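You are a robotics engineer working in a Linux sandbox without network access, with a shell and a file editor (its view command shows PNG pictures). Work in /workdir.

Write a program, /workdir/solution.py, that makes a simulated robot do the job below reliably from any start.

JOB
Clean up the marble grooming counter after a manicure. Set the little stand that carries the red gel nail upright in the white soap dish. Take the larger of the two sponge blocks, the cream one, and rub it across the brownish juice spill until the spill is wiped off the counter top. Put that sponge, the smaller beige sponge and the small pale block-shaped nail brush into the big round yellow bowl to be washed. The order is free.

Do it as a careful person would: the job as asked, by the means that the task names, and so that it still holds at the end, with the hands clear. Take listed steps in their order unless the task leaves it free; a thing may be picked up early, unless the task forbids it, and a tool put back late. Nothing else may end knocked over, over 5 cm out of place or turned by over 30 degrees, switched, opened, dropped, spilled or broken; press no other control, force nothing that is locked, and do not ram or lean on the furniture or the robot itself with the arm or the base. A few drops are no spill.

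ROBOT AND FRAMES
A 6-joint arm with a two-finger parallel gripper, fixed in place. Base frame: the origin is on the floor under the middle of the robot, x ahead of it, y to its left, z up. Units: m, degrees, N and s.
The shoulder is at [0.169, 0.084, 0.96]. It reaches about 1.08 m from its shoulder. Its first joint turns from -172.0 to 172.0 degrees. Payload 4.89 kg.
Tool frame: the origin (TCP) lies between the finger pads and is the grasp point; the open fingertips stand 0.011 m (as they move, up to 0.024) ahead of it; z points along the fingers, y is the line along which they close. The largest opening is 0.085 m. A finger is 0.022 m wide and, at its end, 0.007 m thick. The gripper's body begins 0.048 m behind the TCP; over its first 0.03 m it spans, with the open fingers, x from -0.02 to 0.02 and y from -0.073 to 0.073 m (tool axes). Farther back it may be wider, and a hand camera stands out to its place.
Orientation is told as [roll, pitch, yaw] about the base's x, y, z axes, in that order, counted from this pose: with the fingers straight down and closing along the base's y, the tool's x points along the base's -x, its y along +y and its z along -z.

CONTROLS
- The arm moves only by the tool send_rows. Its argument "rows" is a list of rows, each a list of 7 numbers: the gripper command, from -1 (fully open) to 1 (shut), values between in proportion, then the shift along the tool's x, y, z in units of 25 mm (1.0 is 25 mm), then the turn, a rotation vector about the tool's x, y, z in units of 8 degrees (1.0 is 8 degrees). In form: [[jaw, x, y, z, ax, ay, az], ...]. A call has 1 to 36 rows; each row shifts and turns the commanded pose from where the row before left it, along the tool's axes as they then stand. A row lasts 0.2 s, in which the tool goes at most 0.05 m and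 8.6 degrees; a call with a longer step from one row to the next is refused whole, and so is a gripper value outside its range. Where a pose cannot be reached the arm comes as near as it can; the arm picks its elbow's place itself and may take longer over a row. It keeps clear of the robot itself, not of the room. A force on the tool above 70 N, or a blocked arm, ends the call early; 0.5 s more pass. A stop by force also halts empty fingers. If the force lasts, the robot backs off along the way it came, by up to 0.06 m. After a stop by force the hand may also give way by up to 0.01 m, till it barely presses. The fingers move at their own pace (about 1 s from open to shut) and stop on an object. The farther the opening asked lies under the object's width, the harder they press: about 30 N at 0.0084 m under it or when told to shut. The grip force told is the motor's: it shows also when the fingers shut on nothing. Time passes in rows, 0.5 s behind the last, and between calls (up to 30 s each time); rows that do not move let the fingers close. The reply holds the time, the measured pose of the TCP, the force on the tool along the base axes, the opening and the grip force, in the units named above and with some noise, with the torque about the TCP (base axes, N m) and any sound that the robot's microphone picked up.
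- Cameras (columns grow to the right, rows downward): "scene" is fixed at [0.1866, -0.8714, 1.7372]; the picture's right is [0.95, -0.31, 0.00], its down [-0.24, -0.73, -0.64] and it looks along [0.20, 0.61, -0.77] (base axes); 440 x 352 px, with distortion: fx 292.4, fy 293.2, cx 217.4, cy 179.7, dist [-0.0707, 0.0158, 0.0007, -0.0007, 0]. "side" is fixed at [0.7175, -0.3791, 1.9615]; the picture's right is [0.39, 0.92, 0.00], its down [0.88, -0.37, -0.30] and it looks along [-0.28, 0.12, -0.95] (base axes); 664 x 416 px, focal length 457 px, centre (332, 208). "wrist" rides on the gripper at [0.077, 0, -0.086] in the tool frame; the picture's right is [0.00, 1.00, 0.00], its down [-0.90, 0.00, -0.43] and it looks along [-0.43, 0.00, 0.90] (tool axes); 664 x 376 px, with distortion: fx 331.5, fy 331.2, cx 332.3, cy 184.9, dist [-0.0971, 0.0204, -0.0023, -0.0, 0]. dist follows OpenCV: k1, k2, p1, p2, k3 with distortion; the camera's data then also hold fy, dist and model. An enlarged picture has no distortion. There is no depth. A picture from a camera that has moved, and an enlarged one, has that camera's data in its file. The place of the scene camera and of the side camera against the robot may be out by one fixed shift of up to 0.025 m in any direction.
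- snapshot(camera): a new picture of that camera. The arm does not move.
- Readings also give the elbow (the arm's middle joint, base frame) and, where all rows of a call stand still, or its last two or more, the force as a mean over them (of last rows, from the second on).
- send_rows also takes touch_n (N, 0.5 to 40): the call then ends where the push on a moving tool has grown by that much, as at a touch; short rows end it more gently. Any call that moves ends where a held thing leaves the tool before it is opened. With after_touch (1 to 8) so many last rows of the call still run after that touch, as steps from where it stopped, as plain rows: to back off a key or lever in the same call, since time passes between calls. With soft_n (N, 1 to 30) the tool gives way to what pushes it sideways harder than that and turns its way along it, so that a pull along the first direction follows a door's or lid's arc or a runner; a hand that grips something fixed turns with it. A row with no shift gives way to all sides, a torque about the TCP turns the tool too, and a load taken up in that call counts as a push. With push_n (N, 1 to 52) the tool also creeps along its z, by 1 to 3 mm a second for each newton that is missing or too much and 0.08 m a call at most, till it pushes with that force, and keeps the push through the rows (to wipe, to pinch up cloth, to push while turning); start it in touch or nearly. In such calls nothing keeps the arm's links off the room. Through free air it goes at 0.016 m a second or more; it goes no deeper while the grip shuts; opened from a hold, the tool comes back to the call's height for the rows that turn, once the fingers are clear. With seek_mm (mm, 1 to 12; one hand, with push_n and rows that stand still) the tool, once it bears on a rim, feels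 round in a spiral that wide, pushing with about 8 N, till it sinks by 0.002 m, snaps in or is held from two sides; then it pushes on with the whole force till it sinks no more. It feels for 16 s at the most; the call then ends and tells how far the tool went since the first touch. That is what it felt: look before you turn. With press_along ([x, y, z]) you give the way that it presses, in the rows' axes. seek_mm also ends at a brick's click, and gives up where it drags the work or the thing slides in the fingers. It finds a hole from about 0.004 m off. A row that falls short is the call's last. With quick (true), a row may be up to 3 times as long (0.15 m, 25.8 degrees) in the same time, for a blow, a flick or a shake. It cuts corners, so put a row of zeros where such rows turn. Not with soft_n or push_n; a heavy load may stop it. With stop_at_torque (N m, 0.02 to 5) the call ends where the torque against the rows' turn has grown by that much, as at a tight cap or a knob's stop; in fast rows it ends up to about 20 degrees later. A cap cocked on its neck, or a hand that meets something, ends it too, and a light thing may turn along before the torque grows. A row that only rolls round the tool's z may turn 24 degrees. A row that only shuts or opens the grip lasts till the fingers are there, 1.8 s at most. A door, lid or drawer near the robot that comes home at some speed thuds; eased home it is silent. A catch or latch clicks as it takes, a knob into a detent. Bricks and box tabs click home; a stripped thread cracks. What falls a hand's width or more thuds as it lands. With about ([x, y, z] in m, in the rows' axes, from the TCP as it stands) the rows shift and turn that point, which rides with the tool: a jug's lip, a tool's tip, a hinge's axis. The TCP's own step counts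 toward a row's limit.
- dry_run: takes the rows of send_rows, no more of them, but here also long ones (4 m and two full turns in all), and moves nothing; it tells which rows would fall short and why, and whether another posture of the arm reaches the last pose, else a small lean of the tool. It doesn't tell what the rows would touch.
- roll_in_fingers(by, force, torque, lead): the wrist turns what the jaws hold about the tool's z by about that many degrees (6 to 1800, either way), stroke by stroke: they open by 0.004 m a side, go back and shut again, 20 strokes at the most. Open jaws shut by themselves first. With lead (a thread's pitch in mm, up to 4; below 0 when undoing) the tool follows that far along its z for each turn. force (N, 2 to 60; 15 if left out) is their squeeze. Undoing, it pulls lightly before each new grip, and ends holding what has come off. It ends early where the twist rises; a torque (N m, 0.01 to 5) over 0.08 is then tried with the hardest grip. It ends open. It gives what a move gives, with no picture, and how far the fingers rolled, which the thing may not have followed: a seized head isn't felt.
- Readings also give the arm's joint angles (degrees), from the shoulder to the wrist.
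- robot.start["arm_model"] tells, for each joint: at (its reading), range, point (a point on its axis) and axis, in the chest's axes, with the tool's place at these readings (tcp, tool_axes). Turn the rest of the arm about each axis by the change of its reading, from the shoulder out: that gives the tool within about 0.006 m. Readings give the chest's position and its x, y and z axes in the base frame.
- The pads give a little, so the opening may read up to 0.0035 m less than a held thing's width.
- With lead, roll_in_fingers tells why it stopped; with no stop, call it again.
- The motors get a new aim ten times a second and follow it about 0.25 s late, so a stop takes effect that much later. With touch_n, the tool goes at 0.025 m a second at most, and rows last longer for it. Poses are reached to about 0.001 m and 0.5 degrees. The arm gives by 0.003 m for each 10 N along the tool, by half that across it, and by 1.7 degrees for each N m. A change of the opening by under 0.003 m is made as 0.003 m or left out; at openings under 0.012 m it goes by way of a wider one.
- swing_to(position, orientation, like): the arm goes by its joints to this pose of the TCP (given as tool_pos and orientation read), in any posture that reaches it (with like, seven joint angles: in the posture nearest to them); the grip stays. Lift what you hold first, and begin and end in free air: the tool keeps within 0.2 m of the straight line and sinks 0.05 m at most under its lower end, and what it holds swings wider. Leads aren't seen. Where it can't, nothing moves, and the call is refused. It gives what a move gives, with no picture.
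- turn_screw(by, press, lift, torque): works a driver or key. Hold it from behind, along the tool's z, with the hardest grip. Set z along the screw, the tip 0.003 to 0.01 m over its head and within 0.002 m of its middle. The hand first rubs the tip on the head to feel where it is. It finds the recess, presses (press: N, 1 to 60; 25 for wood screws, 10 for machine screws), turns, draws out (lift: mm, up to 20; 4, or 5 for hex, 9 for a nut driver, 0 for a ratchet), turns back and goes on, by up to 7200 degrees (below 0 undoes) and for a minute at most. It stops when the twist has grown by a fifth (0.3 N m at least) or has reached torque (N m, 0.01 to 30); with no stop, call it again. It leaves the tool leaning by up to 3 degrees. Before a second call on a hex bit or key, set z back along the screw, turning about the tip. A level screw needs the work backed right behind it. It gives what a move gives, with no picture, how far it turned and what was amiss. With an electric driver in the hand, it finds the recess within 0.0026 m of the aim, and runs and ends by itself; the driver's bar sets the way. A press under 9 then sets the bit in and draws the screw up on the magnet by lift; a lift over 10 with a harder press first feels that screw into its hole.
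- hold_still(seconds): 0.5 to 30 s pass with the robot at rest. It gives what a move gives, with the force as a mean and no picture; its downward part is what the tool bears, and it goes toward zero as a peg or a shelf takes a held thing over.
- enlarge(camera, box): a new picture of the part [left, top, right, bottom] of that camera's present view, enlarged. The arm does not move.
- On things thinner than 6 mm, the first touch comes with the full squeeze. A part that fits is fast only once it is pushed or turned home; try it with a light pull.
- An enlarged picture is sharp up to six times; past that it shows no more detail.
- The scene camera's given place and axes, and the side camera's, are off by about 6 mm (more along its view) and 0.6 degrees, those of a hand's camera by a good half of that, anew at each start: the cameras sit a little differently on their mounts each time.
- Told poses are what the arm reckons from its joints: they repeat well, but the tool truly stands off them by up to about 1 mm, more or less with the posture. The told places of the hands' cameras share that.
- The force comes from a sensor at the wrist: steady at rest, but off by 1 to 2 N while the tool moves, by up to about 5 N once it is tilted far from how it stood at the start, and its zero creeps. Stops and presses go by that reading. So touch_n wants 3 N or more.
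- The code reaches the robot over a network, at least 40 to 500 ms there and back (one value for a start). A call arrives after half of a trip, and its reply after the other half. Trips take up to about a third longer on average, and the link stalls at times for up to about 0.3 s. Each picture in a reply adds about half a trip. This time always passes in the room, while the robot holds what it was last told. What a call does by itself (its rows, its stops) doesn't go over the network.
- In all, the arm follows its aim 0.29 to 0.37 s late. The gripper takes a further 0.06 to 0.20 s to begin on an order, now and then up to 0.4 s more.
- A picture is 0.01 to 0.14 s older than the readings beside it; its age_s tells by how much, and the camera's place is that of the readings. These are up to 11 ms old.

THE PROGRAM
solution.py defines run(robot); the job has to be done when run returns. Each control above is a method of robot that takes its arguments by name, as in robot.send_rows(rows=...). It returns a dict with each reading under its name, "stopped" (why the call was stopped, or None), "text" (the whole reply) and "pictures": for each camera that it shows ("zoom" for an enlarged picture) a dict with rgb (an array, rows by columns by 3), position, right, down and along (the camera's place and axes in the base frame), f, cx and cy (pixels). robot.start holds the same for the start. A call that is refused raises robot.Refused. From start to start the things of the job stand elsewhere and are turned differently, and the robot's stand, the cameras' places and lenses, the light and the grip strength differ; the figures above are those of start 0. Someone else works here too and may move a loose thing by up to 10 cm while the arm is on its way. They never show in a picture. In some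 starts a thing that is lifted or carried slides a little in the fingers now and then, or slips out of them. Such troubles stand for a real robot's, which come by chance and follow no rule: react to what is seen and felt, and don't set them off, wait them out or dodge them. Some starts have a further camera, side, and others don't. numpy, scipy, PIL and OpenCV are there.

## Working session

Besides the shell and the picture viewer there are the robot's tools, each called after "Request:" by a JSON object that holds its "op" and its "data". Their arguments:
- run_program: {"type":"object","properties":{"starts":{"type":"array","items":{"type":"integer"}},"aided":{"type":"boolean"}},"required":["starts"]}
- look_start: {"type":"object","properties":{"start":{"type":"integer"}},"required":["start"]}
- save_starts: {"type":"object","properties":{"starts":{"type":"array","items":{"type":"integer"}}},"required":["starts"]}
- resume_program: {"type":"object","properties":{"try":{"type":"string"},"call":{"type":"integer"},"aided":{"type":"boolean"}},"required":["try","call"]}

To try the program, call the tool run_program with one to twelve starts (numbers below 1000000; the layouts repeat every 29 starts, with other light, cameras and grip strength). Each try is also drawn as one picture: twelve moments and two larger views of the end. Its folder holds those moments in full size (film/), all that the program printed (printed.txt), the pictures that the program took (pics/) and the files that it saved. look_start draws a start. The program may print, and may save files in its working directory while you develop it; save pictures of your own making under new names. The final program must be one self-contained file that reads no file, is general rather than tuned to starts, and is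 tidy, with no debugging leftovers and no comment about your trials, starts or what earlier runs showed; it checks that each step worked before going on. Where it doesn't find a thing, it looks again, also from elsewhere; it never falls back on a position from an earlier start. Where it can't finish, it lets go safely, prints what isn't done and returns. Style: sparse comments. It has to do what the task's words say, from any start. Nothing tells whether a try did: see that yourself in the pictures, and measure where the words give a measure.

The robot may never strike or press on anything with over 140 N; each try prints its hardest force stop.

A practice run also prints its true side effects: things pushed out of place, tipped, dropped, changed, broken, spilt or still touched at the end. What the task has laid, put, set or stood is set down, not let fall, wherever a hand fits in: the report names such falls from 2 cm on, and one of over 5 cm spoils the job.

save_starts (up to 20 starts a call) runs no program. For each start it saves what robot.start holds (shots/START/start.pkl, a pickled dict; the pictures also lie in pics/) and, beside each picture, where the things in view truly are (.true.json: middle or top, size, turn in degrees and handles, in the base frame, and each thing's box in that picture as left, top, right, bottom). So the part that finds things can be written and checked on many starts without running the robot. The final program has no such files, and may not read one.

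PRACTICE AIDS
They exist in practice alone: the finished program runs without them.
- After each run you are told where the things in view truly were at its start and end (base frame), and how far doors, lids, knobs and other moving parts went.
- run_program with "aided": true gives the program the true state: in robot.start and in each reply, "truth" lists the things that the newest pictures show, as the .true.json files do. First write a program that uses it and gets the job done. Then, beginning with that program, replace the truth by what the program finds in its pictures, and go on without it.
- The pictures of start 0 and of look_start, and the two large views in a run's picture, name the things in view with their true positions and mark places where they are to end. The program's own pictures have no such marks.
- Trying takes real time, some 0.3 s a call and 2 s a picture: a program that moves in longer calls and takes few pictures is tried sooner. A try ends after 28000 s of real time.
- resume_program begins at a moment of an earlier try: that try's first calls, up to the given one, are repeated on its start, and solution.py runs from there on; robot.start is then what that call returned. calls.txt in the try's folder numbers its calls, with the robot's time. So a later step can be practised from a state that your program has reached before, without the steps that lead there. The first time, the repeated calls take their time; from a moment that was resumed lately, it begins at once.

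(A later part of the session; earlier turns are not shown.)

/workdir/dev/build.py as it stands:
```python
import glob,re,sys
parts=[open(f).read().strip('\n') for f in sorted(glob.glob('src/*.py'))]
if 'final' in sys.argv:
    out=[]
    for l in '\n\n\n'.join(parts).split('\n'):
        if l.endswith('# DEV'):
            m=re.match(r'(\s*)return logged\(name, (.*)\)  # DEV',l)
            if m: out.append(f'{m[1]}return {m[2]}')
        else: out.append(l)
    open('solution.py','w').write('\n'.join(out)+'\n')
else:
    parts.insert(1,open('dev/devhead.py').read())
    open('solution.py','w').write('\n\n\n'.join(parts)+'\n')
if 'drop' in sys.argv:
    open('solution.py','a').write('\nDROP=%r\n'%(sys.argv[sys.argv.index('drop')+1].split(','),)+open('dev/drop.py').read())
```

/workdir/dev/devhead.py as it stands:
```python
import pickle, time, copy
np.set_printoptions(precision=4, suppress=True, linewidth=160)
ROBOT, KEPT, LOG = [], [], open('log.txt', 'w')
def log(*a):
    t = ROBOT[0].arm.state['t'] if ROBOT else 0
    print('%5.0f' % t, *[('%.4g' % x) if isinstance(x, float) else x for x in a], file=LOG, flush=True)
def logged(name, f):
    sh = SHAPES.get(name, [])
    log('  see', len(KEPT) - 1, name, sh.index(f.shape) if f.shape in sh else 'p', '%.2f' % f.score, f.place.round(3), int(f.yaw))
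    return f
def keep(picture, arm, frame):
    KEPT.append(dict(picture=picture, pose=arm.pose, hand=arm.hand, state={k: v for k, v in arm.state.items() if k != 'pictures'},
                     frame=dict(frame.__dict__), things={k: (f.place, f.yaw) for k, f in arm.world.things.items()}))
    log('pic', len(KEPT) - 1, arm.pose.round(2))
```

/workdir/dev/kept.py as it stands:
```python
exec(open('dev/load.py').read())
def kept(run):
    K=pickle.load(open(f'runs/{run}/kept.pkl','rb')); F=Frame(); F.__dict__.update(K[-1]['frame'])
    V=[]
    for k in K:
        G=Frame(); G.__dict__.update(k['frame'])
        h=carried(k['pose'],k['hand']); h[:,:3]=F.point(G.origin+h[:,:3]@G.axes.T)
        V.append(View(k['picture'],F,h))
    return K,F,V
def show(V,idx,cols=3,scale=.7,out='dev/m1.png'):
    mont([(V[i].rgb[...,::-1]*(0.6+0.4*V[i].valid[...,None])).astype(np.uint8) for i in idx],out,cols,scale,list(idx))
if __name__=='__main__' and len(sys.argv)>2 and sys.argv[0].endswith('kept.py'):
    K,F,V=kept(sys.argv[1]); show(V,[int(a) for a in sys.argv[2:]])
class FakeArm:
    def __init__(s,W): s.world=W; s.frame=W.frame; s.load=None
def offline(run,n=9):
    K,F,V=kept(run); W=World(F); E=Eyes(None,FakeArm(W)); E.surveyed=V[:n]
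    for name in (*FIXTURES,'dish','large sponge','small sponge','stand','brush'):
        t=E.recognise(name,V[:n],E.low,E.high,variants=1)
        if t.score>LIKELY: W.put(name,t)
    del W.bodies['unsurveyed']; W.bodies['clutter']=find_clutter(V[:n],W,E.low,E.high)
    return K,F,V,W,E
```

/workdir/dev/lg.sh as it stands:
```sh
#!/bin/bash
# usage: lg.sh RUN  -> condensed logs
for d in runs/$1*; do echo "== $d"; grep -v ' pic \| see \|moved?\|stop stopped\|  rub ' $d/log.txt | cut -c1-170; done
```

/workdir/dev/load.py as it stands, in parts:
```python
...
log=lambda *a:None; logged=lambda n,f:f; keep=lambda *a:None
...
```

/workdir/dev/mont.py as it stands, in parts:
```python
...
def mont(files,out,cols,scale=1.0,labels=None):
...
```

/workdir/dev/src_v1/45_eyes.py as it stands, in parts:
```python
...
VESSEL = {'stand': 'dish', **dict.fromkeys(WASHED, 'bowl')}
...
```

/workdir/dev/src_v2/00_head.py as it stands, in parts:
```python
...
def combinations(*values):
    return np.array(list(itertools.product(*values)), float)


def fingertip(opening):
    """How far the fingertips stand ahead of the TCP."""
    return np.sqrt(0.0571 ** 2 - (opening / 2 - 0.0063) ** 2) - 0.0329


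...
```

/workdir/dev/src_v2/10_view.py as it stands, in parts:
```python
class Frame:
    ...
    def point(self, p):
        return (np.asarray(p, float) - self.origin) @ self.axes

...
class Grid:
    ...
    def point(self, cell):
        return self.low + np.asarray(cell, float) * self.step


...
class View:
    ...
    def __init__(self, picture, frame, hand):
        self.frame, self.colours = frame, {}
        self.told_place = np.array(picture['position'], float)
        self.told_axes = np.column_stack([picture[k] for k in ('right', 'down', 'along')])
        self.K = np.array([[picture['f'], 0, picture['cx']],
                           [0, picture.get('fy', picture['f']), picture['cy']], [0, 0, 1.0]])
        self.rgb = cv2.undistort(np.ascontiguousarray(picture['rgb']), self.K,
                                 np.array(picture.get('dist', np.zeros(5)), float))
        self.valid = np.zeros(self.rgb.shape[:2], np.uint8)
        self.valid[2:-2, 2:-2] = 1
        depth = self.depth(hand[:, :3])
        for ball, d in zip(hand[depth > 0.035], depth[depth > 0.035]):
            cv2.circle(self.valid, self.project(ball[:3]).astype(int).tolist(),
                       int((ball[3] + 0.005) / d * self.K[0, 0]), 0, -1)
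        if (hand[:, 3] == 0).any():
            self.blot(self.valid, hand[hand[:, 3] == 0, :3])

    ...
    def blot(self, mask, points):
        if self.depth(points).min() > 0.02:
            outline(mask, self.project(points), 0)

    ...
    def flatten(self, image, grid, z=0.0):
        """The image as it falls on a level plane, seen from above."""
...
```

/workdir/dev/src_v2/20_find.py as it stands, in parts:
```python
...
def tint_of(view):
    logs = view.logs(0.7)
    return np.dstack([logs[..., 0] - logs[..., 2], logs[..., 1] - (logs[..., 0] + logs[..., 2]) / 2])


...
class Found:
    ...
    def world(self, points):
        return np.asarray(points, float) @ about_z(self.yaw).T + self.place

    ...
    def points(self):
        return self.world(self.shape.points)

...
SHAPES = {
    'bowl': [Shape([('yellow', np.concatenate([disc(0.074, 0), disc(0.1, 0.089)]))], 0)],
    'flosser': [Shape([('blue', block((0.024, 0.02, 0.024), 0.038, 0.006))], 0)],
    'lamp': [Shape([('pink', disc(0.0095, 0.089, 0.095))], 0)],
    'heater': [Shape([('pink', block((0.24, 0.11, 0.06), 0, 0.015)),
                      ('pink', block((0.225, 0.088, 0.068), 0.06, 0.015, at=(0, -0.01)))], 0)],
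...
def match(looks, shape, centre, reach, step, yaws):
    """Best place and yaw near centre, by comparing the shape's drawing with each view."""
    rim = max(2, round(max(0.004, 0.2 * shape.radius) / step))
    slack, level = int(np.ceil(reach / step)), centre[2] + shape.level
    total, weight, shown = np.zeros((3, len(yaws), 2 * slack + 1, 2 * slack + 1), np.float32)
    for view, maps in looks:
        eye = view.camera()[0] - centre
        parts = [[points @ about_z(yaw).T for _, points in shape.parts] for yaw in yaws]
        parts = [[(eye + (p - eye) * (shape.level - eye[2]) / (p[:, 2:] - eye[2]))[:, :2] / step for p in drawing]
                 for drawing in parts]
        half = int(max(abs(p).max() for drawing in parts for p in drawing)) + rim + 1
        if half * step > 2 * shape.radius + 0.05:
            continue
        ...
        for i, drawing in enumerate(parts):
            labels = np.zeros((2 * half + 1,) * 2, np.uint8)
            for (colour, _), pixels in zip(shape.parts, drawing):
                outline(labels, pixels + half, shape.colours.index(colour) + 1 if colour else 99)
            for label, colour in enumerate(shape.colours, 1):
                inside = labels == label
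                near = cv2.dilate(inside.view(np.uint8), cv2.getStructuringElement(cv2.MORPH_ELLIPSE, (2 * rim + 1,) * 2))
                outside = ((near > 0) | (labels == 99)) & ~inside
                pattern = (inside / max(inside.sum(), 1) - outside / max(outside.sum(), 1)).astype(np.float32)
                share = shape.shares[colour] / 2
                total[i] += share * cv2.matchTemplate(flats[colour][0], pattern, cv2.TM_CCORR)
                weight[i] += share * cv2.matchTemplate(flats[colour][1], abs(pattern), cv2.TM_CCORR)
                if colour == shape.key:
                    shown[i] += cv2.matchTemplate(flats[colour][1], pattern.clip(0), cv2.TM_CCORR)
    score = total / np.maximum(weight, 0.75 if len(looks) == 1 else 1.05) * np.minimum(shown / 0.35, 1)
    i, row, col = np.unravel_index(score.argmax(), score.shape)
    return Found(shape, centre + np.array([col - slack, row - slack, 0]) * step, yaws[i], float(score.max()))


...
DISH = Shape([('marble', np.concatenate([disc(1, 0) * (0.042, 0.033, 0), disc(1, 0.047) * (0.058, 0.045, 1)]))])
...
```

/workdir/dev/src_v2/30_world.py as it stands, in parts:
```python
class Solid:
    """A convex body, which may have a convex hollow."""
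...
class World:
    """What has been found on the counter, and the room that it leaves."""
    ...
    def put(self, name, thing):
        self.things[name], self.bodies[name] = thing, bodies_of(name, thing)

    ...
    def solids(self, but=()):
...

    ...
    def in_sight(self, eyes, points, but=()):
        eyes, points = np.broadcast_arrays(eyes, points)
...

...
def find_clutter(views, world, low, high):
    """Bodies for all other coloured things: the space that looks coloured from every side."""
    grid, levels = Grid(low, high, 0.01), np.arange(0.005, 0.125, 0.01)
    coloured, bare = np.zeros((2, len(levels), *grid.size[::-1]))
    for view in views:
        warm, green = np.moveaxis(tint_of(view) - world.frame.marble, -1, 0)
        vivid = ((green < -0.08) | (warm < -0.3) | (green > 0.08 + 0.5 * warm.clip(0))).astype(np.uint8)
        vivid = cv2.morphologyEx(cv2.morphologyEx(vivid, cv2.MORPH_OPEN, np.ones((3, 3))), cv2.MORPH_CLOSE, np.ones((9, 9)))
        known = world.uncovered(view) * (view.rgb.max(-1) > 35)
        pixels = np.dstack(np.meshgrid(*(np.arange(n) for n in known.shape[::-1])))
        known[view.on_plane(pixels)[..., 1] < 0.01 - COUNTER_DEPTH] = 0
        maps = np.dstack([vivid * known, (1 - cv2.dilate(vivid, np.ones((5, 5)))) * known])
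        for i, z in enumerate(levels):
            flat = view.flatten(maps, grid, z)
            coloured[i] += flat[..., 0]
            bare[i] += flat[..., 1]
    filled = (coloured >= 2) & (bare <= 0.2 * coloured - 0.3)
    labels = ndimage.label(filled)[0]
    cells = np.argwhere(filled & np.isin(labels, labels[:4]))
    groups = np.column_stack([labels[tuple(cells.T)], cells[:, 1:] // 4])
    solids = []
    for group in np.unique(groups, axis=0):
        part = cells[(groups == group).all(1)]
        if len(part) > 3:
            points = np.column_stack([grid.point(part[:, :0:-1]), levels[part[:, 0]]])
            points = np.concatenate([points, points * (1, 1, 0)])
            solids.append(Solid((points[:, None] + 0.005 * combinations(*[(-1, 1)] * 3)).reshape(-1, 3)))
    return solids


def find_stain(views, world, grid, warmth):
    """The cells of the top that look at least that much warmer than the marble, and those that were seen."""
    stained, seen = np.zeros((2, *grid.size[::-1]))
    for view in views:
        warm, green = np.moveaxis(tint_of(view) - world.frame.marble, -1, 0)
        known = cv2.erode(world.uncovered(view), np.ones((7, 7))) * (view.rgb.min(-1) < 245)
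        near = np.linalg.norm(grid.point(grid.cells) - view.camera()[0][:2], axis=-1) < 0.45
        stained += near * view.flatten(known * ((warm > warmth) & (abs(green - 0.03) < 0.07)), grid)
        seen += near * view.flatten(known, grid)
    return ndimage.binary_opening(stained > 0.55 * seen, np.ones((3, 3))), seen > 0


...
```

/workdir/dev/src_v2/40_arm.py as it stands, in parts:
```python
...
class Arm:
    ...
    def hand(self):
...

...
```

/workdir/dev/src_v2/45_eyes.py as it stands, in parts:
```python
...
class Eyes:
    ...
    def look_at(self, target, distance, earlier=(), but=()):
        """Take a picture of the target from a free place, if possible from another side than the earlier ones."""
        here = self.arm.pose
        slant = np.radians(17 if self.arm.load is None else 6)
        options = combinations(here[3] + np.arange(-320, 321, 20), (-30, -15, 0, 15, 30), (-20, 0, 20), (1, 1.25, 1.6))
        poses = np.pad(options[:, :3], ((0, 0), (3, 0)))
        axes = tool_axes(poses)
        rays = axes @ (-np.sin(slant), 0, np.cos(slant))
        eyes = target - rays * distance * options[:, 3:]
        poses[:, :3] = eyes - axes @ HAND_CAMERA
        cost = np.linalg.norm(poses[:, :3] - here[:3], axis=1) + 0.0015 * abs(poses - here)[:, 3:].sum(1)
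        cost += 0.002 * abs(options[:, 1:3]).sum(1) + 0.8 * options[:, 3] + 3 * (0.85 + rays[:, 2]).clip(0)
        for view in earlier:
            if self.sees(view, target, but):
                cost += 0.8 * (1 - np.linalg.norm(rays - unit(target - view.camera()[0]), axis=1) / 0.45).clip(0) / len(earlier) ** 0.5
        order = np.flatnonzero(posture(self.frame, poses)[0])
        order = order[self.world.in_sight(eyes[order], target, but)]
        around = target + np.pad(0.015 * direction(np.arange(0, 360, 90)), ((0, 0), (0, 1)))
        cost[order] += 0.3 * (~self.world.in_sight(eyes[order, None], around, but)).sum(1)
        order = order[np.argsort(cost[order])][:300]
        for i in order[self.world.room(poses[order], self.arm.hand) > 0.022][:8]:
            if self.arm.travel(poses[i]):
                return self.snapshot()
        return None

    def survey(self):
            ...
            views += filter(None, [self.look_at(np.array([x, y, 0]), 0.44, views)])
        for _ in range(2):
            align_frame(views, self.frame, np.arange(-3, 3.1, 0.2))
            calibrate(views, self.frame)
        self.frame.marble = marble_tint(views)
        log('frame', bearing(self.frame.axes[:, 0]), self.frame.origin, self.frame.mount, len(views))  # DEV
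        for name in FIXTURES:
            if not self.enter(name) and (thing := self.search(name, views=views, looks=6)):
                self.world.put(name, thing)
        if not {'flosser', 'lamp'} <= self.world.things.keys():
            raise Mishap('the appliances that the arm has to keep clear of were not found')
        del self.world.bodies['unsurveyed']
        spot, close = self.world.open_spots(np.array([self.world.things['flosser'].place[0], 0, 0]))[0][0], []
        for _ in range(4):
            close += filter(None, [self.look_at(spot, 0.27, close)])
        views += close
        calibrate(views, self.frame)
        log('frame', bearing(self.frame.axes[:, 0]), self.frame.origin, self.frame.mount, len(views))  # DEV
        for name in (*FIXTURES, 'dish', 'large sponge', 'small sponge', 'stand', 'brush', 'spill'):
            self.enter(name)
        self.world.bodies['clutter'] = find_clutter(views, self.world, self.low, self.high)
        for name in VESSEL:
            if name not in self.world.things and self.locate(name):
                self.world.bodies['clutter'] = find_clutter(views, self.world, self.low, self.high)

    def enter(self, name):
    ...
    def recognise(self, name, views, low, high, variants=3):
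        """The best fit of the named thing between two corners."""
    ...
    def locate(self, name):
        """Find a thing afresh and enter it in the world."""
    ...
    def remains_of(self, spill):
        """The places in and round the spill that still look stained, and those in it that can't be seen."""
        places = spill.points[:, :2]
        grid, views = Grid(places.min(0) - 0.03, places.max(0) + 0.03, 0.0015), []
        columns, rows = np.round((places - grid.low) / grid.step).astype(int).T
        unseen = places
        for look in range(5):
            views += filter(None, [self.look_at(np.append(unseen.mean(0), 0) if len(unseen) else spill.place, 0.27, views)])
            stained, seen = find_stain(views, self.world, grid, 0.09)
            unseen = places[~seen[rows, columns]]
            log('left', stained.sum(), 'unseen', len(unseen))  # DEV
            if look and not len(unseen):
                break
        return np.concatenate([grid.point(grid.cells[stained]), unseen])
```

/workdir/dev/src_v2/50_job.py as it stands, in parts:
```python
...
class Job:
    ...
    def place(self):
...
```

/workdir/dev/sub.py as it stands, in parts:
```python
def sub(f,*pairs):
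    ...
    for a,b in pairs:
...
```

```bash
cd /workdir; dev/lg.sh 017 | grep '==\|MISHAP\|slid\|left [1-9]' | cut -c1-130; grep ' see .* stand\| see .* dish' runs/017_start15/log.txt | cut -c1-70 | head -40
```

```text
== runs/017_start15
  117 MISHAP brush the grip missed [   0.0981   -0.2593    0.0263 -145.1      -9.7       0.    ] 0.046 0.1
  185 MISHAP small sponge it lies elsewhere [   0.1526   -0.132     0.1034 -160.       -0.1      -8.3   ] 0.0627 0.1
== runs/017_start16
== runs/017_start17
  204 MISHAP stand the grip missed [  0.3488  -0.0427   0.0343 -86.7     -0.3     -0.2   ] 0.0348 0.1
  312 left 21 unseen 12
  314 left 21 unseen 0
  326 left 18 unseen 12
  328 left 18 unseen 0
  341 left 21 unseen 12
  343 left 21 unseen 0
  356 left 12 unseen 12
  358 left 12 unseen 0
  371 left 18 unseen 12
  373 left 18 unseen 0
  386 left 9 unseen 12
  388 left 9 unseen 0
== runs/017_start18
  229 MISHAP stand the grip missed [  0.2988  -0.1348   0.0373  44.     -14.8     -0.1   ] 0.0348 0.2
  355 left 30 unseen 0
== runs/017_start19
== runs/017_start31
== runs/017_start33
== runs/017_start8
   33   see 9 teal stand 0 0.63 [ 0.269 -0.091  0.   ] 96
   58   see 13 teal stand 0 0.64 [ 0.27  -0.091  0.   ] 107
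   58   see 13 dish p 0.75 [-0.182 -0.082  0.   ] 93
   58   see 13 stand 0 0.73 [ 0.157 -0.125  0.   ] 39
  244   see 32 stand 0 0.59 [ 0.213 -0.085  0.   ] 129
  247   see 33 stand 0 0.62 [ 0.212 -0.085  0.   ] 125
  250   see 34 stand 0 0.63 [ 0.212 -0.085  0.   ] 123
  254   see 35 stand 0 0.67 [ 0.212 -0.085  0.   ] 125
  260   see 36 stand 0 0.53 [ 0.214 -0.085  0.   ] 161
  266   see 37 stand 0 -1.00 [0. 0. 0.] 0
  272   see 38 stand 0 0.25 [-0.288 -0.295  0.   ] 36
  278   see 39 stand 0 -1.00 [0. 0. 0.] 0
  281   see 40 stand 0 0.74 [ 0.212 -0.087  0.   ] 132
  286   see 41 stand 0 -1.00 [0. 0. 0.] 0
  292   see 42 stand 0 0.28 [-0.316 -0.259  0.   ] 140
  300   see 43 stand 0 0.54 [ 0.21  -0.086  0.   ] 152
  306   see 44 stand 0 -1.00 [0. 0. 0.] 0
  312   see 45 stand 0 -1.00 [0. 0. 0.] 0
  319   see 46 stand 0 -1.00 [0. 0. 0.] 0
  327   see 47 stand 0 0.29 [-0.261 -0.284  0.   ] 46
  333   see 48 stand 2 0.16 [-0.305 -0.253  0.   ] 299
  448   see 59 dish p 0.90 [-0.182 -0.081  0.   ] 90
  452   see 60 dish p 0.89 [-0.182 -0.081  0.   ] 87
  457   see 61 stand 0 0.82 [ 0.212 -0.087  0.   ] 128
  460   see 62 stand 0 0.75 [ 0.212 -0.087  0.   ] 128
  464   see 63 stand 0 0.66 [ 0.211 -0.086  0.   ] 140
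  468   see 64 stand 0 -1.00 [0. 0. 0.] 0
  471   see 65 stand 0 -1.00 [0. 0. 0.] 0
  477   see 66 stand 2 0.52 [ 0.227 -0.078  0.   ] 31
  480   see 67 stand 0 -1.00 [0. 0. 0.] 0
  486   see 68 stand 0 -1.00 [0. 0. 0.] 0
  491   see 69 stand 0 -1.00 [0. 0. 0.] 0
  497   see 70 stand 0 -1.00 [0. 0. 0.] 0
  501   see 71 stand 0 0.25 [-0.284 -0.297  0.   ] 38
  508   see 72 stand 0 -1.00 [0. 0. 0.] 0
  516   see 73 stand 0 -1.00 [0. 0. 0.] 0
  525   see 74 stand 0 -1.00 [0. 0. 0.] 0
  529   see 75 stand 0 -1.00 [0. 0. 0.] 0
  536   see 76 stand 0 0.29 [-0.261 -0.283  0.   ] 43
  543   see 77 stand 0 0.56 [ 0.212 -0.084  0.   ] 130
```

```bash
cd /workdir && awk '$1>=56 && $1<=250' runs/017_start15/log.txt | grep -v ' pic \|stop stopped' | cut -c1-120 | sed -n 2,60p; python dev/kept.py 017_start15 4 5 10 11 12 32
```

```text
   58   see 13 bowl 0 0.94 [ 0.499 -0.133  0.   ] 0
   58   see 13 flosser 0 0.72 [ 0.059 -0.303  0.   ] 0
   58   see 13 lamp 0 0.82 [ 0.269 -0.311  0.   ] 0
   58   see 13 heater 0 0.88 [ 0.599 -0.356  0.   ] 0
   58   see 13 teal stand 0 0.64 [ 0.27  -0.091  0.   ] 107
   58   see 13 dish p 0.75 [-0.182 -0.082  0.   ] 93
   58   see 13 large sponge 0 0.78 [-0.1   -0.419  0.   ] -5
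   58   see 13 small sponge 0 0.83 [ 0.149 -0.121  0.   ] 20
   58   see 13 stand 0 0.73 [ 0.157 -0.125  0.   ] 39
   58   see 13 brush 0 0.76 [ 0.097 -0.261  0.   ] 36
   58   see 13 spill p 1.00 [-0.02 -0.12  0.  ] 0
   91   see 14 brush 0 0.87 [ 0.097 -0.26   0.   ] 36
   96   see 15 brush 0 0.86 [ 0.097 -0.26   0.   ] 35
   96 grasp brush [   0.0988   -0.2592    0.0265 -145.      -10.        0.    ] w 0.024 0.046 room 0.01557 0.12
  106   see 16 brush 0 0.90 [ 0.097 -0.261  0.   ] 35
  106 moved? brush [-0.0002 -0.0007  0.    ] 0
  112 down True [-0.0004 -0.0002 -0.0039  0.4    -0.1     0.    ] rise -0.0006296
  115 grip 0 31.7
  117 MISHAP brush the grip missed [   0.0981   -0.2593    0.0263 -145.1      -9.7       0.    ] 0.046 0.1
  121   see 17 brush 0 0.91 [ 0.129 -0.187  0.   ] 33
  125   see 18 brush 0 0.84 [ 0.127 -0.188  0.   ] 32
  125 grasp brush [   0.1272   -0.1883    0.0249 -148.        0.        0.    ] w 0.024 0.046 room 0.01765 0
  131   see 19 brush 0 0.91 [ 0.127 -0.189  0.   ] 33
  131 moved? brush [-0.0007 -0.0007  0.    ] 1
  137 down True [-0.0006  0.0003 -0.0041 -0.3    -0.2     0.    ] rise -0.0009358
  140 grip 0.0239 41.9
  148   see 20 bowl 0 0.66 [ 0.498 -0.134  0.   ] 0
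  148 moved? bowl [-0.001 -0.001  0.   ] 0
  157 set brush bowl True [   0.4882   -0.1673    0.0297 -140.       -0.2       6.4556] [ 0.0002 -0.0018  0.0008  0.2   
  163   see 21 brush p 0.75 [ 0.491 -0.168  0.004] 40
  168   see 22 brush p 0.73 [ 0.49  -0.169  0.004] 42
  173   see 23 small sponge 0 0.86 [ 0.15  -0.121  0.   ] 20
  176   see 24 small sponge 0 0.86 [ 0.149 -0.121  0.   ] 20
  176 grasp small sponge [   0.1499   -0.1233    0.0344 -160.        0.       -8.    ] w 0.02583 0.063 room -0.0014 2.67
  185   see 25 small sponge 1 0.36 [ 0.161 -0.116  0.   ] 140
  185 moved? small sponge [0.0123 0.0058 0.    ] 60
  185 MISHAP small sponge it lies elsewhere [   0.1526   -0.132     0.1034 -160.       -0.1      -8.3   ] 0.0627 0.1
  189   see 26 small sponge 0 0.89 [ 0.149 -0.122  0.   ] 21
  194   see 27 small sponge 0 0.86 [ 0.149 -0.122  0.   ] 21
  194 grasp small sponge [ 0.1501 -0.1236  0.0344 21.      0.      8.    ] w 0.02583 0.063 room -0.0009832 2.565
  201   see 28 small sponge 0 0.87 [ 0.149 -0.122  0.   ] 20
  201 moved? small sponge [0.0001 0.0001 0.    ] 1
  207 down False [ 0.0006 -0.0006 -0.0008  0.      0.     -0.2   ] rise 0
  209 grip 0.0255 4.4
  216   see 29 bowl 0 0.62 [ 0.5  -0.13  0.  ] 0
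  216 moved? bowl [0.0015 0.0025 0.    ] 0
  227 set small sponge bowl True [  0.5332  -0.1302   0.0415  50.       0.     -11.4406] [ 0.     -0.0016 -0.0055 -0.3  
  233   see 30 small sponge p 0.88 [ 0.535 -0.138  0.017] 50
  237   see 31 small sponge p 0.84 [ 0.538 -0.134  0.004] 51
  244   see 32 stand 0 0.59 [ 0.213 -0.085  0.   ] 129
  247   see 33 stand 0 0.62 [ 0.212 -0.085  0.   ] 125
  250   see 34 stand 0 0.63 [ 0.212 -0.085  0.   ] 123
```

View /workdir/dev/m1.png

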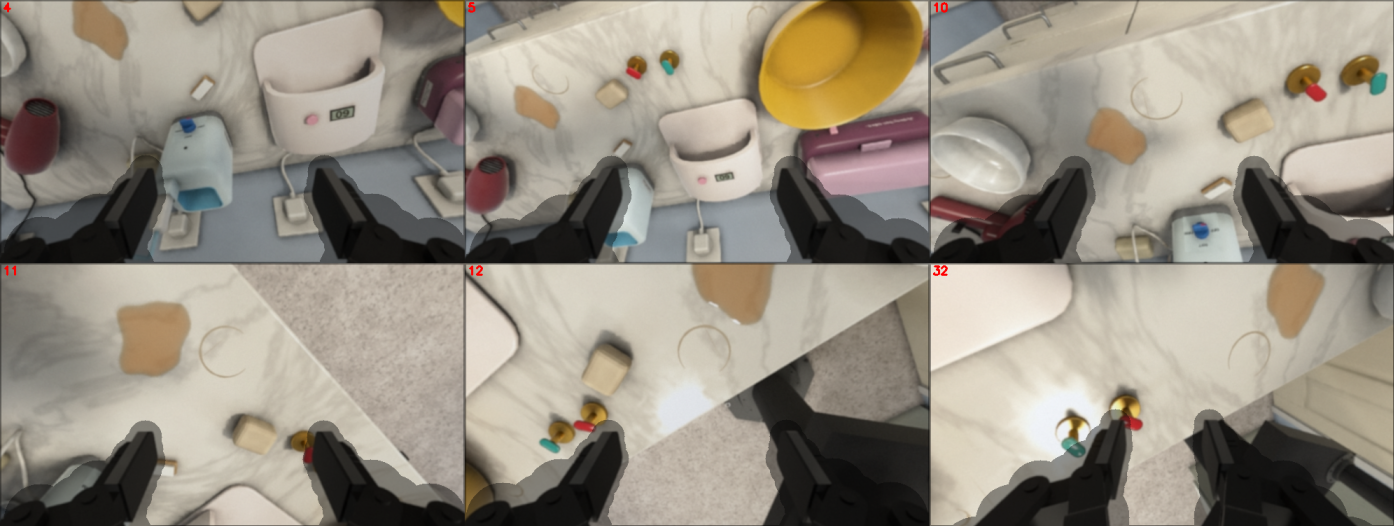

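```bash
cd /workdir && python - <<'E'
exec(open('dev/sub.py').read())
sub('20_find.py',
("""    total, weight, shown = np.zeros((3, len(yaws), 2 * slack + 1, 2 * slack + 1), np.float32)""",
"""    sums = np.zeros((2, 2, len(yaws), 2 * slack + 1, 2 * slack + 1), np.float32)"""),
("""                pattern = (inside / max(inside.sum(), 1) - outside / max(outside.sum(), 1)).astype(np.float32)
                share = shape.shares[colour] / 2
                total[i] += share * cv2.matchTemplate(flats[colour][0], pattern, cv2.TM_CCORR)
                weight[i] += share * cv2.matchTemplate(flats[colour][1], abs(pattern), cv2.TM_CCORR)
                if colour == shape.key:
                    shown[i] += cv2.matchTemplate(flats[colour][1], pattern.clip(0), cv2.TM_CCORR)
    score = total / np.maximum(weight, 0.75 if len(looks) == 1 else 1.05) * np.minimum(shown / 0.35, 1)
""","""                for side, area in enumerate((inside, outside)):
                    pattern = np.float32(area * shape.shares[colour] / max(area.sum(), 1))
                    sums[:, side, i] += [cv2.matchTemplate(flat, pattern, cv2.TM_CCORR) for flat in flats[colour]]
    within, around = sums[0] / np.maximum(sums[1], 0.6 if len(looks) == 1 else 1)
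    score = (within - around) / 2 * np.clip(4 * within, 0, 1)
"""))
sub('45_eyes.py',
("""        order = order[self.world.in_sight(eyes[order], target, but)]
""","""        if (clear := self.world.in_sight(eyes[order], target, but)).any():
            order = order[clear]
"""),
("""            self.world.put(name, thing)
        return thing

""","""            self.world.put(name, thing)
            self.world.bodies['clutter'] = [solid for solid in self.world.bodies['clutter']
                                            if np.linalg.norm((solid.points.mean(0) - thing.middle)[:2]) > 0.022]
        return thing

"""),
("""        self.world.bodies['clutter'] = find_clutter(views, self.world, self.low, self.high)
        for name in VESSEL:
            if name not in self.world.things and self.locate(name):
                self.world.bodies['clutter'] = find_clutter(views, self.world, self.low, self.high)
""","""        self.world.bodies['clutter'] = find_clutter(views, self.world, self.low, self.high)
        for name in VESSEL:
            if name not in self.world.things:
                self.locate(name)
"""))
E
grep -n 'left \| pic \|wipe' runs/017_start17/log.txt | awk '$2>=280 && $2<=390' | cut -c1-100 | sed -n '1,9p;$p'; grep 'left \|wipe' runs/017_start18/log.txt | cut -c1-100
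cat > dev/t1.py <<'E'
exec(open('dev/kept.py').read().replace("__main__","x"))
ims=[];lab=[]
for run in ('017_start17','017_start18'):
    K,F,V=kept(run); L=open(f'runs/{run}/log.txt').read().split('\n')
    idx=[int(L[i-1].split()[2]) for i,l in enumerate(L) if ' left ' in l]
    c=K[14]['things']['spill'][0]; g=Grid(c[:2]-.1,c[:2]+.1,.001)
    for i in [11,idx[0],idx[1],idx[-1]]:
        im=V[i].flatten(V[i].rgb,g)[...,::-1].copy(); w=V[i].flatten((tint_of(V[i])-F.marble)[...,0].astype(np.float32),g)
        ims+=[im,np.dstack([(w*255/.25).clip(0,255).astype(np.uint8)]*3)]; lab+=[i,'']
mont(ims,'dev/m1.png',8,.85,lab)
E
python dev/t1.py
```

```text
118:  290 wipe True [-0.0446 -0.1676  0.0335 -5.2     0.1     0.    ] [-0.001  -0.0002  0.003   0.1 
127:  312 pic 40 [ 0.03 -0.12  0.18 -5.4  -0.4  -0.1 ]
128:  312 left 21 unseen 12
129:  314 pic 41 [ -0.06  -0.12   0.19  -5.3  -14.9   -0.1 ]
130:  314 left 21 unseen 0
132:  320 wipe True [ 0.0347 -0.1116  0.0335 -5.3     0.1     0.    ] [ 0.0002  0.0003  0.0003  0.1 
135:  326 pic 42 [ 0.03 -0.12  0.18 -5.2   0.    0.1 ]
136:  326 left 18 unseen 12
137:  328 pic 43 [-0.01 -0.12  0.18 -5.2   0.    0.1 ]
170:  388 left 9 unseen 0
  332 wipe True [-0.0958 -0.1691  0.0351 -4.7    -5.      0.    ] [ 0.0007 -0.0003  0.0016 -0.2    -
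  355 left 30 unseen 0
  359 left 0 unseen 0
```

View /workdir/dev/m1.png

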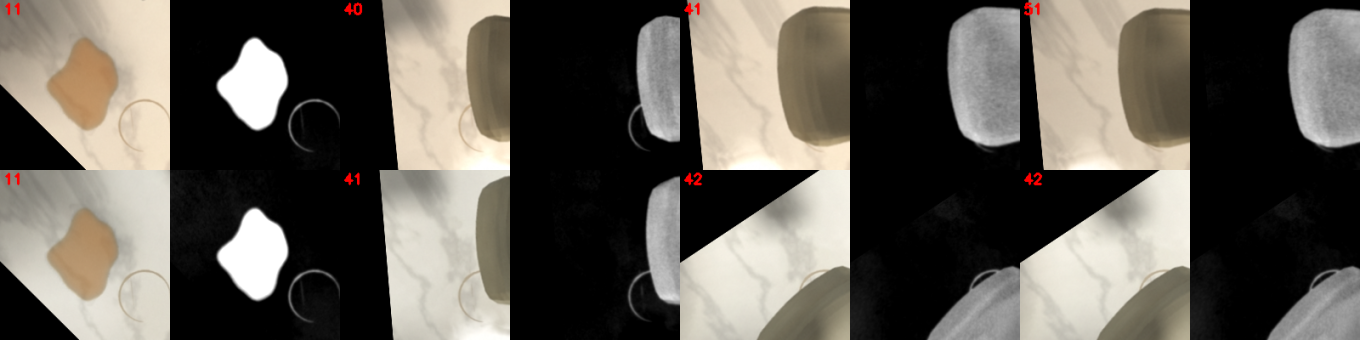

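```bash
cd /workdir && cat > dev/t1.py <<'E'
exec(open('dev/kept.py').read().replace("__main__","x"))
ims=[];lab=[]
for run in ('017_start17','017_start18'):
    K,F,V=kept(run); L=open(f'runs/{run}/log.txt').read().split('\n'); W=World(F)
    idx=[int(L[i-1].split()[2]) for i,l in enumerate(L) if ' left ' in l]
    c=K[14]['things']['spill'][0]; g=Grid(c[:2]-.08,c[:2]+.08,.0015)
    for i in idx[:2]:
        st,seen=find_stain([V[i]],W,g,.09)
        im=(V[i].flatten(V[i].rgb,g)[...,::-1]*(.7+.3*seen[...,None])).astype(np.uint8); im[st]=(255,0,0)
        ims.append(cv2.resize(im,None,fx=3,fy=3,interpolation=0)); lab.append(i)
mont(ims,'dev/m1.png',4,1,lab)
E
python dev/t1.py
```

```text
(no output)
```

View /workdir/dev/m1.png

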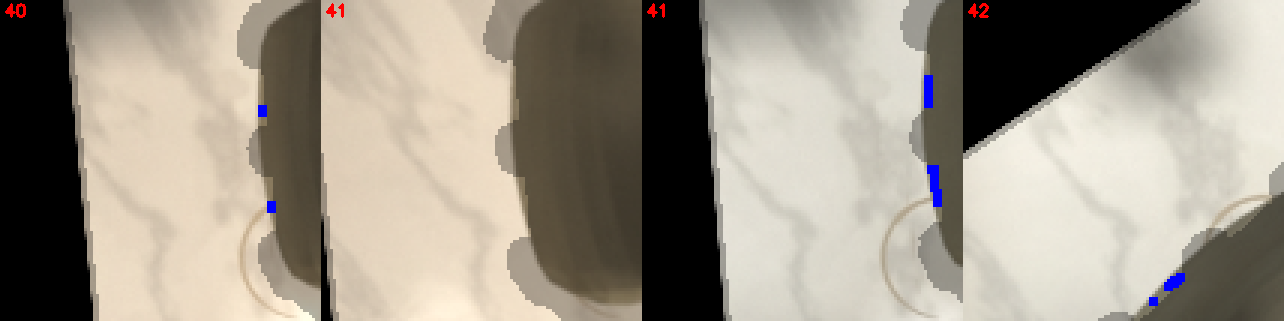

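```bash
cd /workdir && python - <<'E'
exec(open('dev/sub.py').read())
sub('00_head.py',("""def fingertip(opening):""","""def grown(points, by):
    return (points[:, None] + by * combinations(*[(-1, 1)] * 3)).reshape(-1, 3)


def fingertip(opening):"""))
sub('10_view.py',("self.blot(self.valid, hand[hand[:, 3] == 0, :3])","self.blot(self.valid, grown(hand[hand[:, 3] == 0, :3], 0.004))"))
sub('30_world.py',
("""            points = np.concatenate([points, points * (1, 1, 0)])
            solids.append(Solid((points[:, None] + 0.005 * combinations(*[(-1, 1)] * 3)).reshape(-1, 3)))
""","""            solids.append(Solid(grown(np.concatenate([points, points * (1, 1, 0)]), 0.005)))
"""),
("than the marble, and those that were seen.","than the marble, and how often each was seen."),
("np.ones((3, 3))), seen > 0","np.ones((3, 3))), seen"))
sub('45_eyes.py',
("""        for look in range(5):
            views += filter(None, [self.look_at(np.append(unseen.mean(0), 0) if len(unseen) else spill.place, 0.27, views)])
            stained, seen = find_stain(views, self.world, grid, 0.09)
            unseen = places[~seen[rows, columns]]
            log('left', stained.sum(), 'unseen', len(unseen))  # DEV
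            if look and not len(unseen):
                break
        return np.concatenate([grid.point(grid.cells[stained]), unseen])""",
"""        for _ in range(6):
            views += filter(None, [self.look_at(np.append(unseen.mean(0), 0), 0.27, views)])
            stained, seen = find_stain(views, self.world, grid, 0.09)
            unseen = places[seen[rows, columns] < 2]
            log('left', stained.sum(), (stained & (seen >= 2)).sum(), 'unseen', len(unseen))  # DEV
            if not len(unseen):
                break
        return np.concatenate([grid.point(grid.cells[stained & (seen >= 2)]), unseen])"""),
("and those in it that can't be seen.","and those in it not seen twice."))
E
cat > dev/t1.py <<'E'
exec(open('dev/kept.py').read().replace("__main__","x"))
import time
for run in sys.argv[1:]:
    t=time.time();K,F,V,W,E=offline(run,14); print(run,round(time.time()-t),' '.join(f"{n[:7]} {f.score:.2f} {f.place[0]:.3f},{f.place[1]:.3f}" for n,f in W.things.items() if n not in('dish','heater','lamp')))
    L=[l.split() for l in open(f'runs/{run}/log.txt') if ' see ' in l]; s=''
    for l in L:
        i,name=int(l[2]),' '.join(l[3:5]) if l[4] in('sponge','stand') else l[3]
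        if i<14 or name not in SHAPES or i>55: continue
        old=float(l[6] if ' ' in name else l[5])
        if old<.35: continue
        for n in list(W.things): del W.things[n],W.bodies[n]
        for n,(p,y) in K[i]['things'].items():
            if n in SHAPES: W.put(n,Found(SHAPES[n][0],p,y,1))
            if n=='dish': W.put(n,Found(DISH,p,y,1))
        g=K[i]['things'].get(name)
        f=E.recognise(name,[V[i]],g[0]-.12,g[0]+.12); s+=f" {i}{name[:2]}:{old:.2f}>{f.score:.2f}"
    print(s)
E
timeout 560 python dev/t1.py 017_start15 017_start8 & timeout 560 python dev/t1.py 017_start33 017_start17; wait
```

```text
017_start15 37 bowl 0.94 0.499,-0.133 flosser 0.69 0.059,-0.303 teal st 0.64 0.270,-0.092 large s 0.78 -0.100,-0.420 small s 0.83 0.149,-0.121 stand 0.65 0.213,-0.086 brush 0.76 0.097,-0.261
 14br:0.87>0.87 15br:0.86>0.87 16br:0.90>0.91 17br:0.91>0.92 18br:0.84>0.79 19br:0.91>0.91 20bo:0.66>0.79 21br:0.75>0.75 22br:0.73>0.78 23sm:0.86>0.81 24sm:0.86>0.81 25sm:0.36>0.63 26sm:0.89>0.85 27sm:0.86>0.77 28sm:0.87>0.84 29bo:0.62>0.75 30sm:0.88>0.88 31sm:0.84>0.93 32st:0.59>0.74 33st:0.62>0.62 34st:0.63>0.63 35st:0.67>0.67 36st:0.53>0.43 40st:0.74>0.74 43st:0.54>0.26 51la:0.85>0.85 52la:0.87>0.89 53la:0.92>0.92
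017_start8 43 bowl 0.93 0.504,-0.112 flosser 0.74 0.060,-0.303 teal st 0.69 0.270,-0.090 large s 0.90 -0.100,-0.420 small s 0.83 0.150,-0.121 stand 0.68 0.335,-0.146 brush 0.79 0.451,-0.209
 14br:0.83>0.83 15br:0.84>0.85 17bo:0.69>0.82 18br:0.80>0.80 19br:0.74>0.76 20sm:0.95>0.95 21sm:0.93>0.95 22sm:0.95>0.95 23bo:0.65>0.80 24sm:0.93>0.93 25sm:0.82>0.92 26st:0.83>0.83 27st:0.81>0.79 28st:0.84>0.84 30st:0.83>0.83 31st:0.81>0.79 34la:0.96>0.96 35la:0.96>0.95 36la:0.94>0.94 39bo:0.64>0.75 40la:0.77>0.76 41la:0.82>0.92 44st:0.84>0.84 45st:0.82>0.83
017_start33 44 bowl 0.95 0.501,-0.138 flosser 0.71 0.061,-0.304 teal st 0.67 0.270,-0.092 large s 0.86 -0.099,-0.421 small s 0.86 0.150,-0.122 stand 0.75 0.457,-0.034 brush 0.77 0.085,-0.045
 14br:0.88>0.89 15br:0.86>0.87 16br:0.90>0.90 17bo:0.73>0.90 18br:0.81>0.81 19br:0.77>0.77 20sm:0.95>0.95 21sm:0.94>0.93 22sm:0.96>0.96 23bo:0.58>0.70 24sm:0.89>0.88 25sm:0.80>0.94 26st:0.85>0.85 27st:0.83>0.82 28st:0.78>0.78 30st:0.81>0.81 31st:0.81>0.82 34la:0.96>0.96 35la:0.95>0.94 36la:0.93>0.93 39bo:0.62>0.73 40la:0.94>0.94 41la:0.89>0.94 44st:0.84>0.84 45st:0.82>0.82
017_start17 42 bowl 0.94 0.500,-0.135 flosser 0.73 0.060,-0.303 teal st 0.68 0.271,-0.092 large s 0.83 -0.099,-0.420 small s 0.86 0.151,-0.121 stand 0.71 0.348,-0.042 brush 0.80 0.109,-0.247
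 14br:0.88>0.88 15br:0.88>0.90 16br:0.92>0.92 17bo:0.67>0.83 18br:0.77>0.77 19br:0.76>0.79 20sm:0.95>0.95 21sm:0.94>0.93 22sm:0.95>0.95 23bo:0.55>0.66 24sm:0.90>0.88 25sm:0.74>0.86 26st:0.84>0.84 27st:0.81>0.80 28st:0.85>0.85 29st:0.83>0.83 30st:0.82>0.83 31st:0.80>0.80 33st:0.86>0.86 34st:0.82>0.78 37la:0.90>0.90 38la:0.91>0.92 39la:0.93>0.93 52bo:0.61>0.70 53la:0.73>0.73 54la:0.78>0.93
```

```bash
cd /workdir; rm -rf dev/src_v2 && cp -r src dev/src_v2 && python dev/build.py && python -c "import solution"
```

```text
(no output)
```

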